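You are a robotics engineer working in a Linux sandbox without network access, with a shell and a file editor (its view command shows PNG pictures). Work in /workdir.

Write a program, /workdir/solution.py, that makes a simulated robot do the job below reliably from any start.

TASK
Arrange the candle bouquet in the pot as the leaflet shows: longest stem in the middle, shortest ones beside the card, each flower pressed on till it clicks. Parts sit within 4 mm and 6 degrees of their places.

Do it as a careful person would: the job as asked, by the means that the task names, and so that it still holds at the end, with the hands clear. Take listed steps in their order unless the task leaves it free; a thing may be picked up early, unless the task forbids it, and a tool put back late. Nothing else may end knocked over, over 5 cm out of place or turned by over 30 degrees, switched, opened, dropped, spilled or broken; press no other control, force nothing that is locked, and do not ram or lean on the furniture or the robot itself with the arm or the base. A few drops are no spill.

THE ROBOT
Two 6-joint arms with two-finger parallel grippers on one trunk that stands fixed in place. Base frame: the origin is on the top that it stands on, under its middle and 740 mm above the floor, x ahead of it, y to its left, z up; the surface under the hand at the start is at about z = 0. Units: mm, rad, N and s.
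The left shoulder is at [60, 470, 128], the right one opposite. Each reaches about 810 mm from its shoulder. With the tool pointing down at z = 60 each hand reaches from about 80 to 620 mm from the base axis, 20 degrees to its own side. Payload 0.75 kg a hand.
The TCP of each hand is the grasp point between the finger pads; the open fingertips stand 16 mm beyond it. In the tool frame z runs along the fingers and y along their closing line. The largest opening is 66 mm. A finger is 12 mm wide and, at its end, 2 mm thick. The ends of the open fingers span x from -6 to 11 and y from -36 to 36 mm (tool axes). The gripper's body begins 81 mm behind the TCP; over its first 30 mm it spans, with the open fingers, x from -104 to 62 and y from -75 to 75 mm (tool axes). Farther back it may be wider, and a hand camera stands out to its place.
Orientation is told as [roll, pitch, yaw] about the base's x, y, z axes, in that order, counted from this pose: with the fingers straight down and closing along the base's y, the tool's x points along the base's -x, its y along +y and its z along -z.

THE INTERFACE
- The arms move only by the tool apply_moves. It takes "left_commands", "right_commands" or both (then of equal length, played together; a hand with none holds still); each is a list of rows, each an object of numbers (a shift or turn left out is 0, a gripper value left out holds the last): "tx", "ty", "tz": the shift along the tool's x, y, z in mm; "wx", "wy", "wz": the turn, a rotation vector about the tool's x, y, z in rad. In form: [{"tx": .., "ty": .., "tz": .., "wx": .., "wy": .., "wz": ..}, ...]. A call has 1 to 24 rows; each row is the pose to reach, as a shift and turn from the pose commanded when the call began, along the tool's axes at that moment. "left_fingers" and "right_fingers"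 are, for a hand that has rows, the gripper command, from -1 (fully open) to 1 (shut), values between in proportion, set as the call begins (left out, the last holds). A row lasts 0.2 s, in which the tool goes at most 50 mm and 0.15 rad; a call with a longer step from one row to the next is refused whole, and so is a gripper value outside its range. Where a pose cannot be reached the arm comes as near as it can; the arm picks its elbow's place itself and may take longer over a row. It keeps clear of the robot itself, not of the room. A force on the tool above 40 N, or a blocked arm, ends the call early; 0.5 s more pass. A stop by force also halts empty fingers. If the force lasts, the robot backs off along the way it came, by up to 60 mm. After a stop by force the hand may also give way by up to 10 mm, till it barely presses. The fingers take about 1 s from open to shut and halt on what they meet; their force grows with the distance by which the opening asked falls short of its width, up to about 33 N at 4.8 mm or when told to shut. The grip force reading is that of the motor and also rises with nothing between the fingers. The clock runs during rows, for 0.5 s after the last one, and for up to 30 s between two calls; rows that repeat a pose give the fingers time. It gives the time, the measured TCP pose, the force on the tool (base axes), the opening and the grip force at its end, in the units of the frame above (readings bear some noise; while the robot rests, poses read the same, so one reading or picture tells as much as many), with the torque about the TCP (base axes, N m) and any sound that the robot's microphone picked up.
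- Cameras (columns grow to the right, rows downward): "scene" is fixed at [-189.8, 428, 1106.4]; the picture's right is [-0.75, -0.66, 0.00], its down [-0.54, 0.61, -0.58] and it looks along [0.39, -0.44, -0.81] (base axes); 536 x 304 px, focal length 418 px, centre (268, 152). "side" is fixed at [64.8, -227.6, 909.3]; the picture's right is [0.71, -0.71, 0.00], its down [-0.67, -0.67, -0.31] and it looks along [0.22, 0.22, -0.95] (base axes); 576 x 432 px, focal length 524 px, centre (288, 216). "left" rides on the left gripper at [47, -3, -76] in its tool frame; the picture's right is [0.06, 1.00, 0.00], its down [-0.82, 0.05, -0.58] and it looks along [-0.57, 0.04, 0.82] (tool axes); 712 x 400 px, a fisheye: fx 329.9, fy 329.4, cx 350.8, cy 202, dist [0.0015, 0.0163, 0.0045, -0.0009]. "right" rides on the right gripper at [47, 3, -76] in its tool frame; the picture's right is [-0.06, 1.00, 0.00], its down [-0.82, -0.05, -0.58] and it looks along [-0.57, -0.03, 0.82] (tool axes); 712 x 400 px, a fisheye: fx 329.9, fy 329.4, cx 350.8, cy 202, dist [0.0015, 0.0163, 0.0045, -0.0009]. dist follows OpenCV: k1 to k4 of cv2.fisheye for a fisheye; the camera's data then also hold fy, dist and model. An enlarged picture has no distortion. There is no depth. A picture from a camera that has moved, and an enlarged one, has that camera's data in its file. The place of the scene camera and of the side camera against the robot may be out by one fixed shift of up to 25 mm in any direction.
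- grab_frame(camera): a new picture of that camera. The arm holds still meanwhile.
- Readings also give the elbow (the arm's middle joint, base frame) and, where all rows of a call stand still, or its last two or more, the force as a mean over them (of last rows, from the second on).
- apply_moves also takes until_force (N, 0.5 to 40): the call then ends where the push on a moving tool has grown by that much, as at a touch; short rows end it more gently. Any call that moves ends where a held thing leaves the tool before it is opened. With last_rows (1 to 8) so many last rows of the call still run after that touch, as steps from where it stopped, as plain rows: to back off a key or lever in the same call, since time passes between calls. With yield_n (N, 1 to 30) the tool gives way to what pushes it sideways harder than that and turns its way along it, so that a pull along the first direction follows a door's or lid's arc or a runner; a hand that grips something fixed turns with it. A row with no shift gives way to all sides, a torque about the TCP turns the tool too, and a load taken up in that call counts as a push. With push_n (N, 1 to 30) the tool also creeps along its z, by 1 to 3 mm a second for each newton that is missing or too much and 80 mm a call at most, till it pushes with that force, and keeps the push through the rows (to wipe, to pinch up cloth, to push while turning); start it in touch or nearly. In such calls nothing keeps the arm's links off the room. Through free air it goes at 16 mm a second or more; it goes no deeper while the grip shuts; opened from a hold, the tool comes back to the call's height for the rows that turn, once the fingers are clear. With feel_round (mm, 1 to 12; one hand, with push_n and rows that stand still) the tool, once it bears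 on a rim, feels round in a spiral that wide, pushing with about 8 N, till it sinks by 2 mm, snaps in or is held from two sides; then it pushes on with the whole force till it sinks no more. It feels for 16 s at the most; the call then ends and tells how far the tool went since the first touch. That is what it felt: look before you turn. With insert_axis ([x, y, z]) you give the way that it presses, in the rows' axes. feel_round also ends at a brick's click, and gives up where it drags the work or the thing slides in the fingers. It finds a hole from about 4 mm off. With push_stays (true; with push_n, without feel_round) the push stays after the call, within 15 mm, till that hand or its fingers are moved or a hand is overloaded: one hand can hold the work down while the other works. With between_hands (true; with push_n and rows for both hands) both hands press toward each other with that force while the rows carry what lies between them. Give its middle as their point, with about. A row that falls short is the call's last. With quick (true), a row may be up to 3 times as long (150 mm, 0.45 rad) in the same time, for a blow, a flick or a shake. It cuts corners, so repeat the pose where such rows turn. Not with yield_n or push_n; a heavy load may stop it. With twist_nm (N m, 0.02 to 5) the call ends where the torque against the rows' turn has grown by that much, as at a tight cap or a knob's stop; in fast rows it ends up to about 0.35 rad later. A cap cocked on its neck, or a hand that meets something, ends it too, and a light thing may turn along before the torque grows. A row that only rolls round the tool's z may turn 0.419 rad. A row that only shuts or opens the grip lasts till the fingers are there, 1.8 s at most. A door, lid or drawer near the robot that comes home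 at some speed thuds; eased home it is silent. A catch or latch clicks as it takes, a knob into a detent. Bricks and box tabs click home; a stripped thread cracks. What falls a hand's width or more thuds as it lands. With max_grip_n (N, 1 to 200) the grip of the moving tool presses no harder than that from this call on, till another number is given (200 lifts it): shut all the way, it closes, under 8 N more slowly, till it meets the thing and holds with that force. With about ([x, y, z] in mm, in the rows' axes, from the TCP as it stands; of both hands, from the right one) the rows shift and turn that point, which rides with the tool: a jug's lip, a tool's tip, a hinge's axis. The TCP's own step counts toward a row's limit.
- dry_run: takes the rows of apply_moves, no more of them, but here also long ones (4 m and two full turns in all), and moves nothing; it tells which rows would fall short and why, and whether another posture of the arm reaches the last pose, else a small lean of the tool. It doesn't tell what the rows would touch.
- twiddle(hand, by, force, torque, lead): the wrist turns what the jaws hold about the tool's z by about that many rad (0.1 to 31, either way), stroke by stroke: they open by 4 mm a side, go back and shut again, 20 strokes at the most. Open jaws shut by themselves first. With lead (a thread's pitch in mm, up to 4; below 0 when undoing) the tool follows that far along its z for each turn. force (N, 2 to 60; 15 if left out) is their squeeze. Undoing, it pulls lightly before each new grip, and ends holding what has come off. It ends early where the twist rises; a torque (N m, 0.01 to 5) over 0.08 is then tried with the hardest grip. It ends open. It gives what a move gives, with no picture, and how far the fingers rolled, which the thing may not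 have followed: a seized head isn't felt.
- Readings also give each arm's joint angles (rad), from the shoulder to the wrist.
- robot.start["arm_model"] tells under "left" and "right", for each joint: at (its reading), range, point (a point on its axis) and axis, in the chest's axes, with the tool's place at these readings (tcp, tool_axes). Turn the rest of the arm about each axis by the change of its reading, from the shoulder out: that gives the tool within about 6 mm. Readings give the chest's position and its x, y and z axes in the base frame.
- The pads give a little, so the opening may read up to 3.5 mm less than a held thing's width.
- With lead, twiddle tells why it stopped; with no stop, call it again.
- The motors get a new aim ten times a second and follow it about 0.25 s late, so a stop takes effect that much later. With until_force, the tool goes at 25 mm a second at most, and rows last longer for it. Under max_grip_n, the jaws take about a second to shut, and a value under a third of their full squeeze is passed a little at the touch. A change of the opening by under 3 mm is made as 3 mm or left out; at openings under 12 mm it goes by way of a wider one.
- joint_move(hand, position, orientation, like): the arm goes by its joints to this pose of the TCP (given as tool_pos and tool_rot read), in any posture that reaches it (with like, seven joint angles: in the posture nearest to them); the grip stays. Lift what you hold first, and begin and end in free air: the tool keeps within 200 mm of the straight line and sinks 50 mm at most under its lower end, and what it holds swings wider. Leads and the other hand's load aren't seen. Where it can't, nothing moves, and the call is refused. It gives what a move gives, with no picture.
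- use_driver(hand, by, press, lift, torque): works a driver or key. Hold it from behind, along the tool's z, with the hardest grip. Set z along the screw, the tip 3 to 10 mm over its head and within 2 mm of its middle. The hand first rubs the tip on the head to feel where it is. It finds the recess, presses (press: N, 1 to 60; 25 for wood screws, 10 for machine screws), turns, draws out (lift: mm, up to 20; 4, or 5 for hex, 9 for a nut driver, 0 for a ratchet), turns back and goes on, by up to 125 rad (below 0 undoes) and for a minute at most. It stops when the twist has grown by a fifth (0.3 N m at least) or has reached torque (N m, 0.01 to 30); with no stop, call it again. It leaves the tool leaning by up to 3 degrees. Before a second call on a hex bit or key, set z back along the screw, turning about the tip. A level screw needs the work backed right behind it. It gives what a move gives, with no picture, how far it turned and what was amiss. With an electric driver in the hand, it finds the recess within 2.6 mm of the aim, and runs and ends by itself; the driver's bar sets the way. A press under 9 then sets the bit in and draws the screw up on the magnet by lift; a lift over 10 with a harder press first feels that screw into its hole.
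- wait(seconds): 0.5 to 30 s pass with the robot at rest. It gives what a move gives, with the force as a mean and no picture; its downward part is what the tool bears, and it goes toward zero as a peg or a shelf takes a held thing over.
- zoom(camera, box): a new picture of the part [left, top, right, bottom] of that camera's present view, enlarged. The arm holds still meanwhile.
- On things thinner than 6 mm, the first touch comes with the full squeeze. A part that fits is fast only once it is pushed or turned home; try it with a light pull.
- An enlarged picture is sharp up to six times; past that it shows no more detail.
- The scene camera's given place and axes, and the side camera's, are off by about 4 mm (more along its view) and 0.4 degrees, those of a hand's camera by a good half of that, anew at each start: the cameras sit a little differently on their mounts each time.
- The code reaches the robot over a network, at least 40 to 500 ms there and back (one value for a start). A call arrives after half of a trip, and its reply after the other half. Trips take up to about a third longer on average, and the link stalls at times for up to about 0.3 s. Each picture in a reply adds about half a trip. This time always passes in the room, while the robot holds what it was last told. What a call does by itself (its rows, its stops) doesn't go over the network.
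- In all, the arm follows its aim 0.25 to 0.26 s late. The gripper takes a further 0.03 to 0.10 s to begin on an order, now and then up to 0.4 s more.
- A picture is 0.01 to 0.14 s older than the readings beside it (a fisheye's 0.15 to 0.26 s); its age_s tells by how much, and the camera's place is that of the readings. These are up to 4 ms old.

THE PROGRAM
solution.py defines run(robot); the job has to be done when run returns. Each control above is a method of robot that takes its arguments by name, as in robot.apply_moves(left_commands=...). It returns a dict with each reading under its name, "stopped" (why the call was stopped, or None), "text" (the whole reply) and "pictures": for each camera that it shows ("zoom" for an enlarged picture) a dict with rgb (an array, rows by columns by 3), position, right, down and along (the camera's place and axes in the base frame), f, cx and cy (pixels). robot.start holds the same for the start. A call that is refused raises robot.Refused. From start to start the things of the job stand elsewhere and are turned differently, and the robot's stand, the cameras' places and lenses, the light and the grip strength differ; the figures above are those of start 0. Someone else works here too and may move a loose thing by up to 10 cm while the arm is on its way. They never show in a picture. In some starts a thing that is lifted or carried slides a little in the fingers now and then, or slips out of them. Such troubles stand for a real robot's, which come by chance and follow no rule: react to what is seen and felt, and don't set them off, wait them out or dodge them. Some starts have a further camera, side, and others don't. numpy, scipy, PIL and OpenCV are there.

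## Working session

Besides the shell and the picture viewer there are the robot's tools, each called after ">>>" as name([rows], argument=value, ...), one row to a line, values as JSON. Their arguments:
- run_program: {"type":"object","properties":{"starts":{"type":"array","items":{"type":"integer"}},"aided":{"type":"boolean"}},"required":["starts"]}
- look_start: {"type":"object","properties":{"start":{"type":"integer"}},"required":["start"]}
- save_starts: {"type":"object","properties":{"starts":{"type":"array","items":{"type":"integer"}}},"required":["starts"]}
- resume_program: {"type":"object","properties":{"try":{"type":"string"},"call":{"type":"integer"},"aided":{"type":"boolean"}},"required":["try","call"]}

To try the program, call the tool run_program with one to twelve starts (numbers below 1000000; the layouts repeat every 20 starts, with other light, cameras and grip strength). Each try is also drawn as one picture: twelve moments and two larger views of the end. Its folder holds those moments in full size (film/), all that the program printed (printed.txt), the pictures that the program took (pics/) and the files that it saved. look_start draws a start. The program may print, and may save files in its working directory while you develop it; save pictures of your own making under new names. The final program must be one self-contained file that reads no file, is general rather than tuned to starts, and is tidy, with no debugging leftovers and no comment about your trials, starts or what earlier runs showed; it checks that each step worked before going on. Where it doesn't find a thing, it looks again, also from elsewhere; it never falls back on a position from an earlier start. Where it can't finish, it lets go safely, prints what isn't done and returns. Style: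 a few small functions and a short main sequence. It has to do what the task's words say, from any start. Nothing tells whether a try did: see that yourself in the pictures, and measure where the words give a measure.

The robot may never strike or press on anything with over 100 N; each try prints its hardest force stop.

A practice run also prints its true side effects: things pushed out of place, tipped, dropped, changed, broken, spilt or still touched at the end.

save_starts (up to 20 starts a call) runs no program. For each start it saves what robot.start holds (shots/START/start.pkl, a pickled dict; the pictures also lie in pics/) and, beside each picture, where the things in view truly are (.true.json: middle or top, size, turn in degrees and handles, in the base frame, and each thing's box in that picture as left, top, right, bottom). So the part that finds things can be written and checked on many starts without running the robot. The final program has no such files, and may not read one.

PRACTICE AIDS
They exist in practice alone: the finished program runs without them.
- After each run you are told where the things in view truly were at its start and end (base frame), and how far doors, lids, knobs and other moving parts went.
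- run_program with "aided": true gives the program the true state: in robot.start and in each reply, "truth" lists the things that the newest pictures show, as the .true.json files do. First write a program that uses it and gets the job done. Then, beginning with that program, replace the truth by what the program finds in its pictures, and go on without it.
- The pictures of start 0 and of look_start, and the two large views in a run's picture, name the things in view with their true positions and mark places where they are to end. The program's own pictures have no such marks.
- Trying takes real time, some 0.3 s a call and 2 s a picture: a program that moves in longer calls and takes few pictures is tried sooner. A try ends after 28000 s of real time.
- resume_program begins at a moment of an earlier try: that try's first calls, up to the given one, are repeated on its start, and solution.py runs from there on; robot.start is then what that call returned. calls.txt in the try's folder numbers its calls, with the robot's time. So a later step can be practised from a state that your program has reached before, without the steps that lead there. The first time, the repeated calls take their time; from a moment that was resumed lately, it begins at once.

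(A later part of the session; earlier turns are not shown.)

>>> run_program(starts=[61,69,72,74,76,77], aided=true)

```text
start 61: the program ran to its end; ended at 1647 s after 1164 calls; force stops 0; side effects: none; picture: runs/025_start61/film.png
truly, at the start (base frame, mm): terracotta pot middle [315.0, -18.0, 38.0], turned -176.0 degrees; long flower stem middle [313.0, 191.0, 86.0], turned -107.0 degrees; medium flower stem middle [296.0, 135.0, 67.0], turned -107.0 degrees; medium flower stem middle [255.0, 206.0, 67.0], turned -107.0 degrees; short flower stem middle [239.0, 153.0, 48.0], turned -107.0 degrees; short flower stem middle [198.0, 224.0, 48.0], turned -107.0 degrees; greeting pick middle [181.0, 171.0, 38.0], turned -107.0 degrees; pink peony candle middle [464.0, -58.0, 20.0], turned 18.0 degrees; purple tulip candle middle [402.0, -134.0, 17.0], turned 75.0 degrees; purple tulip candle middle [336.0, -151.0, 17.0], turned -34.0 degrees; yellow rose candle middle [152.0, -79.0, 19.0], turned 161.0 degrees; yellow rose candle middle [287.0, -253.0, 19.0], turned 110.0 degrees; stem block middle [247.0, 179.0, 14.0], turned -107.0 degrees; brass-footed wick middle [280.0, 375.0, 45.0], turned -90.0 degrees; yellow wax layer middle [370.0, 390.0, 8.0], turned -90.0 degrees; leaflet middle [649.0, 60.0, 133.0], turned -89.0 degrees
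truly, at the end (base frame, mm): terracotta pot middle [315.0, -19.0, 38.0], turned -175.0 degrees; long flower stem middle [315.0, -23.0, 125.0], turned 16.0 degrees; medium flower stem middle [351.0, -48.0, 106.0], turned -91.0 degrees; medium flower stem middle [284.0, -53.0, 106.0], turned 62.0 degrees; short flower stem middle [351.0, 4.0, 87.0], turned -52.0 degrees; short flower stem middle [276.0, -1.0, 87.0], turned -43.0 degrees; greeting pick middle [311.0, 27.0, 77.0], turned -176.0 degrees; pink peony candle middle [315.0, -23.0, 215.0], turned 76.0 degrees; purple tulip candle middle [284.0, -53.0, 180.0], turned -145.0 degrees; purple tulip candle middle [351.0, -48.0, 180.0], turned -32.0 degrees; yellow rose candle middle [351.0, 4.0, 139.0], turned -173.0 degrees; yellow rose candle middle [277.0, -1.0, 139.0], turned 114.0 degrees; brass-footed wick middle [280.0, 375.0, 45.0], turned -90.0 degrees; brass-footed wick middle [280.0, 445.0, 45.0], turned -90.0 degrees; yellow wax layer middle [370.0, 390.0, 8.0], turned -90.0 degrees; pink wax layer middle [455.0, 390.0, 7.0], turned -90.0 degrees
Trouble: the rose is not where it was.
The bouquet is finished.

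start 69: the program ran to its end; ended at 1843 s after 1127 calls; force stops 0; side effects: none; picture: runs/025_start69/film.png
truly, at the start (base frame, mm): terracotta pot middle [335.0, 64.0, 38.0], turned -130.0 degrees; long flower stem middle [412.0, 297.0, 86.0], turned -77.0 degrees; medium flower stem middle [425.0, 239.0, 67.0], turned -77.0 degrees; medium flower stem middle [354.0, 281.0, 67.0], turned -77.0 degrees; short flower stem middle [366.0, 226.0, 48.0], turned -77.0 degrees; short flower stem middle [296.0, 268.0, 48.0], turned -77.0 degrees; greeting pick middle [308.0, 213.0, 38.0], turned -77.0 degrees; pink peony candle middle [417.0, -71.0, 20.0], turned -109.0 degrees; purple tulip candle middle [331.0, -77.0, 17.0], turned 100.0 degrees; purple tulip candle middle [259.0, -179.0, 17.0], turned 17.0 degrees; yellow rose candle middle [173.0, 69.0, 19.0], turned -81.0 degrees; yellow rose candle middle [61.0, -76.0, 19.0], turned -136.0 degrees; stem block middle [360.0, 254.0, 14.0], turned -77.0 degrees; leaflet middle [587.0, 100.0, 133.0], turned -90.0 degrees; brass-footed wick middle [230.0, 425.0, 45.0], turned -90.0 degrees; yellow wax layer middle [320.0, 440.0, 8.0], turned -90.0 degrees
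truly, at the end (base frame, mm): terracotta pot middle [335.0, 64.0, 38.0], turned -130.0 degrees; long flower stem middle [338.0, 62.0, 125.0], turned -130.0 degrees; medium flower stem middle [338.0, 18.0, 106.0], turned 68.0 degrees; medium flower stem middle [381.0, 70.0, 106.0], turned -75.0 degrees; short flower stem middle [344.0, 106.0, 87.0], turned -53.0 degrees; short flower stem middle [295.0, 48.0, 87.0], turned -30.0 degrees; greeting pick middle [300.0, 94.0, 77.0], turned -131.0 degrees; pink peony candle middle [338.0, 62.0, 215.0], turned -162.0 degrees; purple tulip candle middle [381.0, 70.0, 180.0], turned 154.0 degrees; purple tulip candle middle [339.0, 19.0, 180.0], turned -93.0 degrees; yellow rose candle middle [344.0, 106.0, 139.0], turned -152.0 degrees; yellow rose candle middle [295.0, 48.0, 139.0], turned -138.0 degrees; brass-footed wick middle [230.0, 425.0, 45.0], turned -90.0 degrees; yellow wax layer middle [320.0, 440.0, 8.0], turned -90.0 degrees; stem block middle [359.0, 255.0, 14.0], turned -78.0 degrees; pink wax layer middle [405.0, 440.0, 7.0], turned -90.0 degrees
Trouble: the rose is not where it was.
The bouquet is finished.

start 72: the program ran to its end; ended at 1713 s after 1061 calls; force stops 0; side effects: none; picture: runs/025_start72/film.png
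truly, at the start (base frame, mm): terracotta pot middle [338.0, 74.0, 38.0], turned -95.0 degrees; long flower stem middle [398.0, 300.0, 86.0], turned -91.0 degrees; medium flower stem middle [398.0, 241.0, 67.0], turned -91.0 degrees; medium flower stem middle [338.0, 298.0, 67.0], turned -91.0 degrees; short flower stem middle [338.0, 242.0, 48.0], turned -91.0 degrees; short flower stem middle [278.0, 299.0, 48.0], turned -91.0 degrees; greeting pick middle [278.0, 243.0, 38.0], turned -91.0 degrees; pink peony candle middle [311.0, -98.0, 20.0], turned -171.0 degrees; purple tulip candle middle [155.0, 41.0, 17.0], turned -57.0 degrees; purple tulip candle middle [291.0, -207.0, 17.0], turned 164.0 degrees; yellow rose candle middle [225.0, 77.0, 19.0], turned -123.0 degrees; yellow rose candle middle [146.0, -119.0, 19.0], turned -84.0 degrees; stem block middle [338.0, 270.0, 14.0], turned -91.0 degrees; leaflet middle [558.0, 69.0, 133.0], turned -91.0 degrees; yellow wax layer middle [320.0, 440.0, 8.0], turned -90.0 degrees; pink wax layer middle [405.0, 440.0, 7.0], turned -90.0 degrees
truly, at the end (base frame, mm): terracotta pot middle [338.0, 74.0, 38.0], turned -95.0 degrees; long flower stem middle [342.0, 74.0, 125.0], turned -139.0 degrees; medium flower stem middle [367.0, 37.0, 106.0], turned 73.0 degrees; medium flower stem middle [373.0, 105.0, 106.0], turned -76.0 degrees; short flower stem middle [321.0, 114.0, 87.0], turned 3.0 degrees; short flower stem middle [315.0, 38.0, 87.0], turned -111.0 degrees; greeting pick middle [293.0, 78.0, 77.0], turned -95.0 degrees; pink peony candle middle [342.0, 74.0, 215.0], turned -120.0 degrees; purple tulip candle middle [373.0, 105.0, 180.0], turned 56.0 degrees; purple tulip candle middle [367.0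, 37.0, 180.0], turned -64.0 degrees; yellow rose candle middle [321.0, 114.0, 139.0], turned -162.0 degrees; yellow rose candle middle [315.0, 38.0, 139.0], turned -65.0 degrees; brass-footed wick middle [230.0, 425.0, 45.0], turned -90.0 degrees; yellow wax layer middle [320.0, 440.0, 8.0], turned -90.0 degrees; stem block middle [337.0, 271.0, 14.0], turned -89.0 degrees; pink wax layer middle [405.0, 440.0, 7.0], turned -90.0 degrees
The bouquet is finished.

start 74: the program ran to its end; ended at 1936 s after 1171 calls; force stops 0; side effects: none; picture: runs/025_start74/film.png
truly, at the start (base frame, mm): terracotta pot middle [328.0, -31.0, 38.0], turned -74.0 degrees; long flower stem middle [344.0, 159.0, 86.0], turned -99.0 degrees; medium flower stem middle [334.0, 101.0, 67.0], turned -99.0 degrees; medium flower stem middle [284.0, 166.0, 67.0], turned -99.0 degrees; short flower stem middle [275.0, 111.0, 48.0], turned -99.0 degrees; short flower stem middle [225.0, 176.0, 48.0], turned -99.0 degrees; greeting pick middle [216.0, 121.0, 38.0], turned -99.0 degrees; pink peony candle middle [409.0, -165.0, 20.0], turned -166.0 degrees; purple tulip candle middle [210.0, -76.0, 17.0], turned -13.0 degrees; purple tulip candle middle [282.0, -156.0, 17.0], turned -154.0 degrees; yellow rose candle middle [140.0, -129.0, 19.0], turned 138.0 degrees; yellow rose candle middle [282.0, -286.0, 19.0], turned -3.0 degrees; stem block middle [280.0, 139.0, 14.0], turned -99.0 degrees; leaflet middle [595.0, -26.0, 133.0], turned -88.0 degrees; brass-footed wick middle [230.0, 325.0, 45.0], turned -90.0 degrees; yellow wax layer middle [320.0, 340.0, 8.0], turned -90.0 degrees
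truly, at the end (base frame, mm): terracotta pot middle [328.0, -31.0, 38.0], turned -74.0 degrees; long flower stem middle [331.0, -30.0, 125.0], turned -80.0 degrees; medium flower stem middle [368.0, -55.0, 106.0], turned -78.0 degrees; medium flower stem middle [349.0, 10.0, 106.0], turned -74.0 degrees; short flower stem middle [319.0, -73.0, 87.0], turned 30.0 degrees; short flower stem middle [298.0, 0.0, 87.0], turned 66.0 degrees; greeting pick middle [284.0, -44.0, 77.0], turned -75.0 degrees; pink peony candle middle [330.0, -30.0, 215.0], turned -38.0 degrees; purple tulip candle middle [349.0, 10.0, 180.0], turned 55.0 degrees; purple tulip candle middle [368.0, -55.0, 180.0], turned -52.0 degrees; yellow rose candle middle [298.0, 0.0, 139.0], turned 112.0 degrees; yellow rose candle middle [319.0, -73.0, 139.0], turned 91.0 degrees; brass-footed wick middle [230.0, 395.0, 45.0], turned -90.0 degrees; yellow wax layer middle [320.0, 340.0, 8.0], turned -90.0 degrees; brass-footed wick middle [230.0, 325.0, 45.0], turned -90.0 degrees; pink wax layer middle [405.0, 340.0, 7.0], turned -90.0 degrees
Trouble: the peony is not where it was.
The bouquet is finished.

start 76: the program ran to its end; ended at 1515 s after 1047 calls; force stops 0; side effects: none; picture: runs/025_start76/film.png
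truly, at the start (base frame, mm): terracotta pot middle [379.0, -23.0, 38.0], turned -78.0 degrees; long flower stem middle [303.0, 184.0, 86.0], turned -76.0 degrees; medium flower stem middle [317.0, 127.0, 67.0], turned -76.0 degrees; medium flower stem middle [246.0, 167.0, 67.0], turned -76.0 degrees; short flower stem middle [259.0, 113.0, 48.0], turned -76.0 degrees; short flower stem middle [187.0, 153.0, 48.0], turned -76.0 degrees; greeting pick middle [201.0, 98.0, 38.0], turned -76.0 degrees; pink peony candle middle [425.0, -172.0, 20.0], turned -37.0 degrees; purple tulip candle middle [215.0, -35.0, 23.0], turned -109.0 degrees; purple tulip candle middle [306.0, -147.0, 17.0], turned 130.0 degrees; yellow rose candle middle [214.0, -96.0, 19.0], turned -96.0 degrees; yellow rose candle middle [108.0, -156.0, 19.0], turned -176.0 degrees; stem block middle [252.0, 140.0, 14.0], turned -76.0 degrees; brass-footed wick middle [230.0, 325.0, 45.0], turned -90.0 degrees; yellow wax layer middle [320.0, 340.0, 8.0], turned -90.0 degrees; leaflet middle [590.0, -106.0, 133.0], turned -89.0 degrees
truly, at the end (base frame, mm): terracotta pot middle [379.0, -23.0, 38.0], turned -78.0 degrees; long flower stem middle [383.0, -23.0, 125.0], turned -29.0 degrees; medium flower stem middle [418.0, -49.0, 106.0], turned -35.0 degrees; medium flower stem middle [404.0, 17.0, 106.0], turned -23.0 degrees; short flower stem middle [352.0, 11.0, 87.0], turned 46.0 degrees; short flower stem middle [368.0, -64.0, 87.0], turned -113.0 degrees; greeting pick middle [334.0, -32.0, 77.0], turned -77.0 degrees; pink peony candle middle [382.0, -24.0, 215.0], turned 26.0 degrees; purple tulip candle middle [404.0, 17.0, 180.0], turned -78.0 degrees; purple tulip candle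 middle [418.0, -49.0, 180.0], turned -60.0 degrees; yellow rose candle middle [368.0, -64.0, 139.0], turned -39.0 degrees; yellow rose candle middle [352.0, 11.0, 139.0], turned -107.0 degrees; brass-footed wick middle [230.0, 395.0, 45.0], turned -90.0 degrees; yellow wax layer middle [320.0, 340.0, 8.0], turned -90.0 degrees; brass-footed wick middle [230.0, 325.0, 45.0], turned -90.0 degrees; pink wax layer middle [405.0, 340.0, 7.0], turned -90.0 degrees
The bouquet is finished.

start 77: the program ran to its end; ended at 1478 s after 1092 calls; force stops 0; side effects: none; picture: runs/025_start77/film.png
truly, at the start (base frame, mm): terracotta pot middle [337.0, 21.0, 38.0], turned -71.0 degrees; long flower stem middle [424.0, 224.0, 86.0], turned -84.0 degrees; medium flower stem middle [431.0, 166.0, 67.0], turned -84.0 degrees; medium flower stem middle [365.0, 215.0, 67.0], turned -84.0 degrees; short flower stem middle [371.0, 159.0, 48.0], turned -84.0 degrees; short flower stem middle [306.0, 208.0, 48.0], turned -84.0 degrees; greeting pick middle [312.0, 153.0, 38.0], turned -84.0 degrees; pink peony candle middle [487.0, -42.0, 20.0], turned -152.0 degrees; purple tulip candle middle [219.0, -27.0, 23.0], turned -63.0 degrees; purple tulip candle middle [395.0, -209.0, 17.0], turned 70.0 degrees; yellow rose candle middle [300.0, -97.0, 19.0], turned -91.0 degrees; yellow rose candle middle [270.0, -266.0, 19.0], turned -139.0 degrees; stem block middle [368.0, 187.0, 14.0], turned -84.0 degrees; brass-footed wick middle [280.0, 375.0, 45.0], turned -90.0 degrees; yellow wax layer middle [370.0, 390.0, 8.0], turned -90.0 degrees; pink wax layer middle [455.0, 390.0, 7.0], turned -90.0 degrees
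truly, at the end (base frame, mm): terracotta pot middle [337.0, 21.0, 38.0], turned -71.0 degrees; long flower stem middle [341.0, 22.0, 125.0], turned -93.0 degrees; medium flower stem middle [378.0, -1.0, 106.0], turned -95.0 degrees; medium flower stem middle [356.0, 63.0, 106.0], turned -53.0 degrees; short flower stem middle [306.0, 50.0, 87.0], turned 50.0 degrees; short flower stem middle [331.0, -23.0, 87.0], turned -105.0 degrees; greeting pick middle [294.0, 6.0, 77.0], turned -71.0 degrees; pink peony candle middle [341.0, 22.0, 215.0], turned -149.0 degrees; purple tulip candle middle [356.0, 63.0, 180.0], turned -165.0 degrees; purple tulip candle middle [378.0, -1.0, 180.0], turned -54.0 degrees; yellow rose candle middle [332.0, -24.0, 139.0], turned -20.0 degrees; yellow rose candle middle [306.0, 50.0, 139.0], turned -116.0 degrees; brass-footed wick middle [280.0, 375.0, 45.0], turned -90.0 degrees; brass-footed wick middle [280.0, 445.0, 45.0], turned -90.0 degrees; yellow wax layer middle [370.0, 390.0, 8.0], turned -90.0 degrees; pink wax layer middle [455.0, 390.0, 7.0], turned -90.0 degrees
The bouquet is finished.
```

```bash
cd /workdir && cp -r src old/src_g && ls runs/025_start61; for r in 61 69 72 74 76 77; do echo == $r; ./lg 025_start$r | grep -E "TROUBLE|STRAIGHT|FEEL|RELAY|TURN|MISS|END|thud"; ./lg 025_start$r | grep CHECK | awk '{printf "%s:%s ", $3, $(NF-1)}'; echo; done
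```

```text
calls.txt
film
film.png
log.txt
pics
printed.txt
solution.py
views
== 61
746 TROUBLE the rose is not where it was ['attempt', 'arrange', 'work', 'inspect', 'watch']
1070 # STRAIGHTEN peony [0.4 4.8 0. ]
1116 # STRAIGHTEN peony [-2.2 5.5 0. ]
1164 END 11
0:2.6 2:0.5 1:1.0 4:0.8 3:1.4 5:1.8 6:1.3 7:1.2 9:1.2 8:2.2 10:0.2 5:6.0 6:1.0 7:0.8 5:5.5 6:1.0 7:0.8 5:0.6 6:1.0 7:0.8 
== 69
598 PLAN tulip[332.3 -79.4 16.6 y-81 t90.2](331 -77 17 y100 t90) right merit 4.4 tilt 30 z 21 w 33 7 RELAY [ 155.6 -127.6 1. ]
905 TROUBLE the rose is not where it was ['attempt', 'arrange', 'work', 'inspect', 'refit']
1127 END 11
0:1.2 1:0.9 2:0.6 3:0.4 4:0.1 5:0.8 7:1.5 6:2.9 9:1.0 8:0.6 10:0.5 5:0.8 6:2.2 7:0.8 
== 72
1061 END 11
0:0.3 1:0.7 2:1.2 3:0.8 4:0.7 5:0.6 7:1.5 6:0.6 9:0.7 8:0.9 10:0.8 5:0.6 6:0.6 7:0.5 
== 74
494 TROUBLE the peony is not where it was ['attempt', 'arrange', 'work', 'inspect', 'watch']
1078 # STRAIGHTEN tulip [2.4 1.7 0. ]
1127 # STRAIGHTEN peony [-3.7 1.3 0. ]
1171 END 11
0:2.1 1:0.2 2:0.6 3:1.2 4:0.3 5:3.5 7:3.1 6:1.0 9:0.9 8:0.9 10:0.4 5:5.2 6:0.5 7:3.1 5:5.2 6:0.5 7:0.9 5:1.9 6:0.5 7:0.8 
== 76
1047 END 11
0:1.2 1:0.9 2:0.8 3:0.5 4:0.5 5:2.1 7:0.9 6:0.7 9:1.2 8:0.9 10:0.6 5:2.1 6:1.0 7:0.9 
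== 77
1034 # STRAIGHTEN tulip [ 0.2 -2.8 0. ]
1092 END 11
0:0.4 1:0.7 2:0.6 3:0.8 4:0.5 5:1.9 7:1.1 6:3.3 9:0.7 8:3.6 10:0.5 5:0.6 6:4.4 7:0.8 5:0.6 6:0.7 7:0.8 
```

View /workdir/runs/025_start74/film.png

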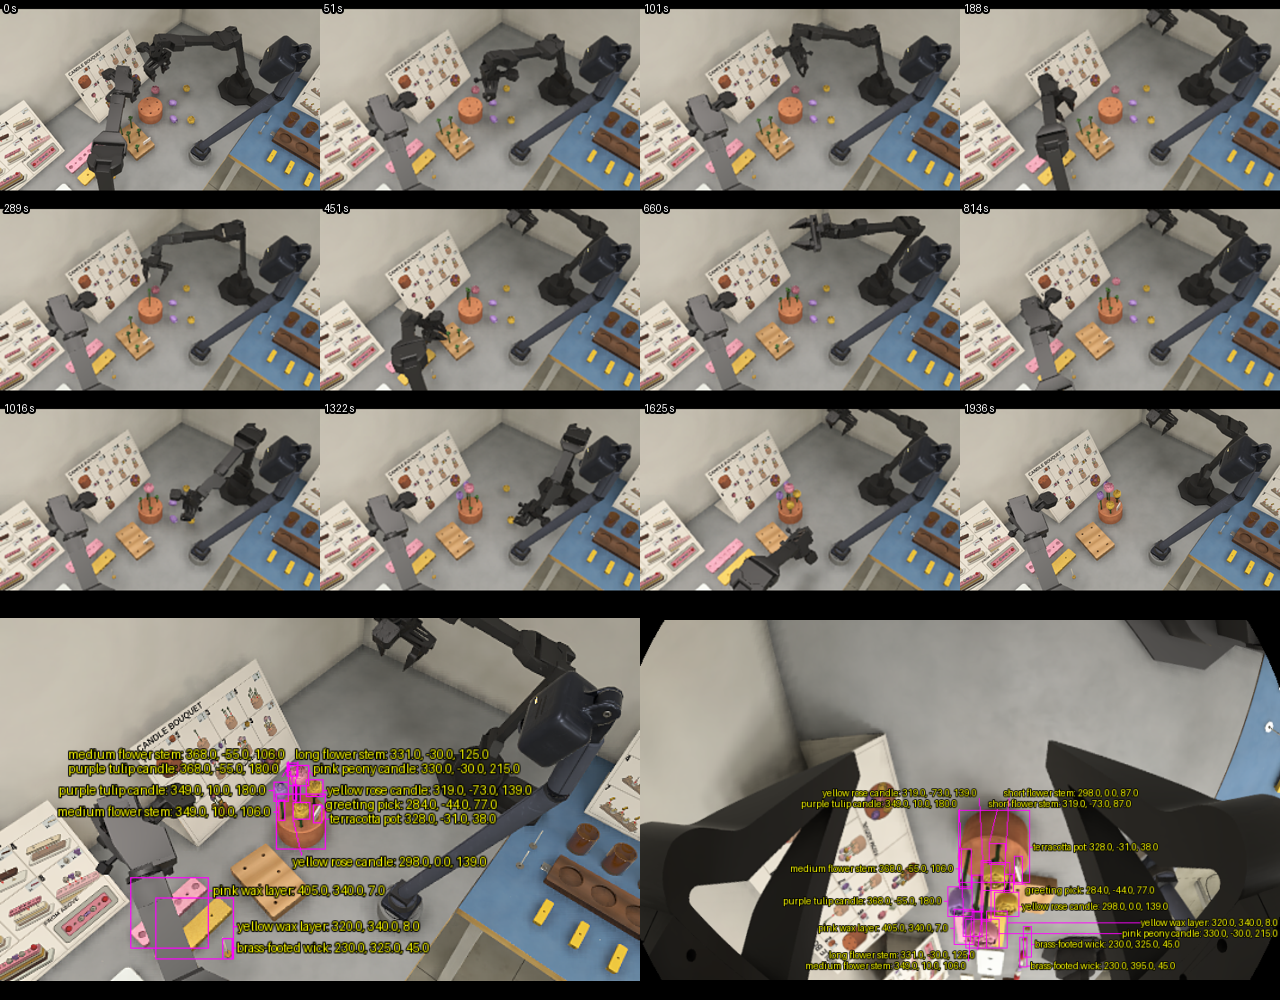

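```bash
cd /workdir && for a in "61 740 800 rose" "69 895 960 rose" "74 488 545 peony"; do set -- $a; echo == $1; grep -E " parts " runs/025_start$1/log.txt | while read l; do echo "$l" | grep -oE "^[0-9]+|$4 ?\[[^]]*\](\([^)]*\))?" | tr '\n' ' '; echo; done; ./lg 025_start$1 $2 $3 | grep -E "refit|TROUBLE" | cut -c1-130; done; ./lg 025_start61 1060 1164 | grep -vE "find_again" | cut -c1-140
```

```text
== 61
81 rose[151.5 -80.2 17.7 y-144 t89.8](152 -79 19 y161 t0) rose[289.5 -253.9 16.7 y-78 t90.5](287 -253 19 y110 t0) 
788 rose[289.8 -252.0 18.1 y2 t89.4](287 -253 19 y110 t0) rose[100.1 -57.8 16.2 y70 t89.7](100 -59 19 y161 t0) 
746 TROUBLE the rose is not where it was ['attempt', 'arrange', 'work', 'inspect', 'watch']
793 refit [791] rose[100.1 -61.0 17.5 y3 t4.0](100 -59 19 y161 t0) m0.96 d [ 1.1 0.1 -0.9 3.8 -1. 2.7]
798 refit [791, 796] rose[100.2 -61.0 17.3 y4 t3.2](100 -59 19 y161 t0) m0.91 d [ 1.1 -0.2 -1. 3. -0.8 3.6]
798 refit [791, 796] rose[100.2 -60.9 17.3 y-1 t0.0](100 -59 19 y161 t0) m0.90 d [-0. -0. -0.1 0. -0. -0.7]
== 69
81 rose[173.6 68.9 18.1 y146 t90.7](173 69 19 y-81 t0) rose[62.5 -75.6 17.2 y72 t90.8](61 -76 19 y-136 t0) 
944 rose[99.1 -138.0 17.1 y-67 t90.2](97 -135 19 y-139 t0) 
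905 refit [903] rose[61.8 -77.7 19.5 y0 t0.0](97 -135 19 y-139 t0) m0.00 d [0. 0. 0. 0. 0. 0.]
905 TROUBLE the rose is not where it was ['attempt', 'arrange', 'work', 'inspect', 'refit']
949 refit [947] rose[98.9 -136.1 18.5 y5 t1.2](97 -135 19 y-139 t0) m0.91 d [ 1. 0.1 -0.8 0.3 -1.2 4.9]
954 refit [947, 952] rose[98.5 -136.3 17.8 y-2 t2.6](97 -135 19 y-139 t0) m0.94 d [ 1. 0.2 -1.5 1.4 -2.1 -2.2]
954 refit [947, 952] rose[98.6 -136.2 17.7 y-1 t0.0](97 -135 19 y-139 t0) m0.94 d [-0. -0. -0.2 0. -0. -1.2]
== 74
83 peony[415.4 -166.3 15.2 y146 t89.6](409 -165 20 y-166 t0) 
533 peony[450.3 -216.6 18.5 y-4 t91.7](446 -217 20 y-166 t0) 
494 TROUBLE the peony is not where it was ['attempt', 'arrange', 'work', 'inspect', 'watch']
538 refit [536] peony[451.2 -216.0 22.1 y9 t1.3](446 -217 20 y-166 t0) m0.92 d [ 3.5 0.7 1.2 0.8 -1.1 9.4]
544 refit [536, 542] peony[451.5 -216.3 21.3 y-1 t3.5](446 -217 20 y-166 t0) m0.85 d [ 2.4 0.5 0.4 1.2 3.3 -1.3]
544 refit [536, 542] peony[451.5 -216.3 21.3 y7 t0.0](446 -217 20 y-166 t0) m0.81 d [0.2 0. 0. 0. 0. 7. ]
1062 check [1058, 1062] tulip[283.1 -52.7 179.2 y-175 t0.0](284 -53 180 y-145 t0) m0.83 d [-0.1 0.6 -0.1 0. -0. 0. ]
1062 CHECK 6 1.3 [-0.3 0. -1.3] true 1.0 t0
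1070 check [1066, 1070] tulip[351.3 -46.6 179.2 y-175 t0.1](351 -48 180 y-32 t0) m0.91 d [-0. -1.2 -0. -0. 0. -0. ]
1070 CHECK 7 1.4 [ 0.4 0.5 -1.3] true 0.8 t0
1070 # STRAIGHTEN peony [0.4 4.8 0. ]
1077 seize [1077] peony[313.0 -15.2 214.2 y-175 t0.0](315 -17 215 y76 t2) m0.75 d [ 2.1 -1.5 -0.5 -0. 0. -0. ]
1078 settle [-1.3 -0.1 3.1] [-0.2, 1.2, 3.8]
1082 seize [1082] peony[312.7 -15.4 214.2 y-175 t0.0](315 -17 215 y76 t2) m0.69 d [ 0.3 0.2 -0. -0. 0. 0. ]
1083 settle [-0.7 -0.2 0.4] [-0.6, 0.5, 2.6]
1085 let go right [0.9, 1.9, 4.5] 44.0
1099 check [1095, 1099] peony[311.8 -16.7 214.5 y-175 t0.0](313 -18 215 y76 t2) m0.62 d [ 0.6 1.6 0.3 0. 0. -0. ]
1099 CHECK 5 5.6 [-2.5 4.9 -1. ] true 5.5 t2
1108 check [1103, 1108] tulip[282.6 -52.7 179.4 y-175 t0.0](284 -53 180 y-145 t0) m0.82 d [ 0.2 0.1 0.1 -0. -0. -0. ]
1108 CHECK 6 1.2 [-0.5 -0.1 -1.1] true 1.0 t0
1116 check [1112, 1116] tulip[351.0 -47.1 179.4 y-175 t0.1](351 -48 180 y-32 t0) m0.89 d [ 0.2 0.1 0.1 -0. 0. 0. ]
1116 CHECK 7 1.2 [ 0.2 0.3 -1.1] true 0.8 t0
1116 # STRAIGHTEN peony [-2.2 5.5 0. ]
1123 seize [1123] peony[312.1 -17.2 214.6 y-175 t0.0](313 -18 215 y76 t2) m0.91 d [ 0. -0.2 0.1 0. -0. -0. ]
1124 settle [-1.9 -0.9 2.6] [-1.1, 0.5, 3.8]
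1128 seize [1128] peony[312.4 -17.2 214.8 y-175 t0.0](313 -18 215 y76 t2) m0.92 d [-0.3 0. 0.2 0. -0. -0. ]
1130 settle [0.2 0.1 1.6] [0.0, 1.2, 3.2]
1132 let go right [-0.9, -0.9, 4.1] 44.3
1146 check [1142, 1146] peony[314.2 -21.2 214.3 y-175 t0.0](315 -23 215 y76 t0) m0.68 d [-1.4 4.4 -0.5 -0.1 0. 0. ]
1146 CHECK 5 1.5 [-0.5 0.8 -1.2] true 0.6 t0
1156 check [1151, 1156] tulip[283.4 -52.3 179.1 y-175 t0.0](284 -53 180 y-145 t0) m0.88 d [-0.4 -0.1 -0.2 -0. 0. 0. ]
1156 CHECK 6 1.4 [-0.1 0.1 -1.4] true 1.0 t0
1163 check [1159, 1163] tulip[351.0 -46.9 179.5 y-175 t0.2](351 -48 180 y-32 t0) m0.89 d [ 0.1 0.4 0.2 -0. 0.1 0. ]
1163 CHECK 7 1.0 [ 0.1 -0.1 -1. ] true 0.8 t0
1164 END 11 cpu 101
```

```bash
cd /workdir && cat mk.sh && ls -la src dev old && wc -l src/*.py
```

```text
#!/bin/bash
cd /workdir; cat src/*.py $@ > solution.py
dev:
total 132
drwxr-xr-x 2 agent agent 4096 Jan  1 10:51 .
drwxr-xr-x 9 agent agent 4096 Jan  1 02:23 ..
-rw-r--r-- 1 agent agent 4847 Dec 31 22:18 base.py
-rw-r--r-- 1 agent agent 1124 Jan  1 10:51 candstats.py
-rw-r--r-- 1 agent agent 2941 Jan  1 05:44 cardtest.py
-rw-r--r-- 1 agent agent  929 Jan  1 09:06 drop.py
-rw-r--r-- 1 agent agent 2846 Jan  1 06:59 dry.py
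-rw-r--r-- 1 agent agent 1145 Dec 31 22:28 dyn.py
-rw-r--r-- 1 agent agent  727 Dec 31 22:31 dyn2.py
-rw-r--r-- 1 agent agent 2362 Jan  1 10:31 flowerset.py
-rw-r--r-- 1 agent agent 1017 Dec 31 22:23 kin1.py
-rw-r--r-- 1 agent agent 2866 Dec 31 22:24 kin2.py
-rw-r--r-- 1 agent agent 2070 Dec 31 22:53 kin3.py
-rw-r--r-- 1 agent agent 7039 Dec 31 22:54 lib.py
-rw-r--r-- 1 agent agent  817 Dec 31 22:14 mont.py
-rw-r--r-- 1 agent agent 1290 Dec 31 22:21 pot1.py
-rw-r--r-- 1 agent agent 5150 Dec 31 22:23 pot2.py
-rw-r--r-- 1 agent agent 2291 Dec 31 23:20 prof.py
-rw-r--r-- 1 agent agent 7398 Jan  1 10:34 rec.py
-rw-r--r-- 1 agent agent 1643 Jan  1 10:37 regress.py
-rw-r--r-- 1 agent agent 6413 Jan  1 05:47 sim.py
-rw-r--r-- 1 agent agent 1324 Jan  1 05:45 surveytest.py
-rw-r--r-- 1 agent agent 1793 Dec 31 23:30 t1.py
-rw-r--r-- 1 agent agent 1998 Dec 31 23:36 t2.py
-rw-r--r-- 1 agent agent  911 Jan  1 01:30 t3.py
-rw-r--r-- 1 agent agent  711 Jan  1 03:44 t4.py
-rw-r--r-- 1 agent agent  606 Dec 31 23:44 ts.py
-rw-r--r-- 1 agent agent  360 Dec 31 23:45 tul.py

old:
total 36
drwxr-xr-x 9 agent agent 4096 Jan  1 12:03 .
drwxr-xr-x 9 agent agent 4096 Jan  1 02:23 ..
drwxr-xr-x 2 agent agent 4096 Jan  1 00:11 src_a
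drwxr-xr-x 2 agent agent 4096 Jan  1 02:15 src_b
drwxr-xr-x 2 agent agent 4096 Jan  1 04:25 src_c
drwxr-xr-x 2 agent agent 4096 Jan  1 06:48 src_d
drwxr-xr-x 2 agent agent 4096 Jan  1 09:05 src_e
drwxr-xr-x 2 agent agent 4096 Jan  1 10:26 src_f
drwxr-xr-x 2 agent agent 4096 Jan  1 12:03 src_g

src:
total 100
drwxr-xr-x 2 agent agent  4096 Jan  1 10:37 .
drwxr-xr-x 9 agent agent  4096 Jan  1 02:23 ..
-rw-r--r-- 1 agent agent  2469 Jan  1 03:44 a_geometry.py
-rw-r--r-- 1 agent agent  6058 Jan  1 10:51 b_kit.py
-rw-r--r-- 1 agent agent  6520 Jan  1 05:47 c_arm.py
-rw-r--r-- 1 agent agent  4759 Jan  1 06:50 d_move.py
-rw-r--r-- 1 agent agent 11893 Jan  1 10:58 e_plan.py
-rw-r--r-- 1 agent agent 13204 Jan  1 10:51 f_see.py
-rw-r--r-- 1 agent agent  4279 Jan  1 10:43 g_pot.py
-rw-r--r-- 1 agent agent 11043 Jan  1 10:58 h_survey.py
-rw-r--r-- 1 agent agent 13054 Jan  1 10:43 i_work.py
   93 src/a_geometry.py
  127 src/b_kit.py
  123 src/c_arm.py
   97 src/d_move.py
  233 src/e_plan.py
  246 src/f_see.py
   91 src/g_pot.py
  219 src/h_survey.py
  317 src/i_work.py
 1546 total
```

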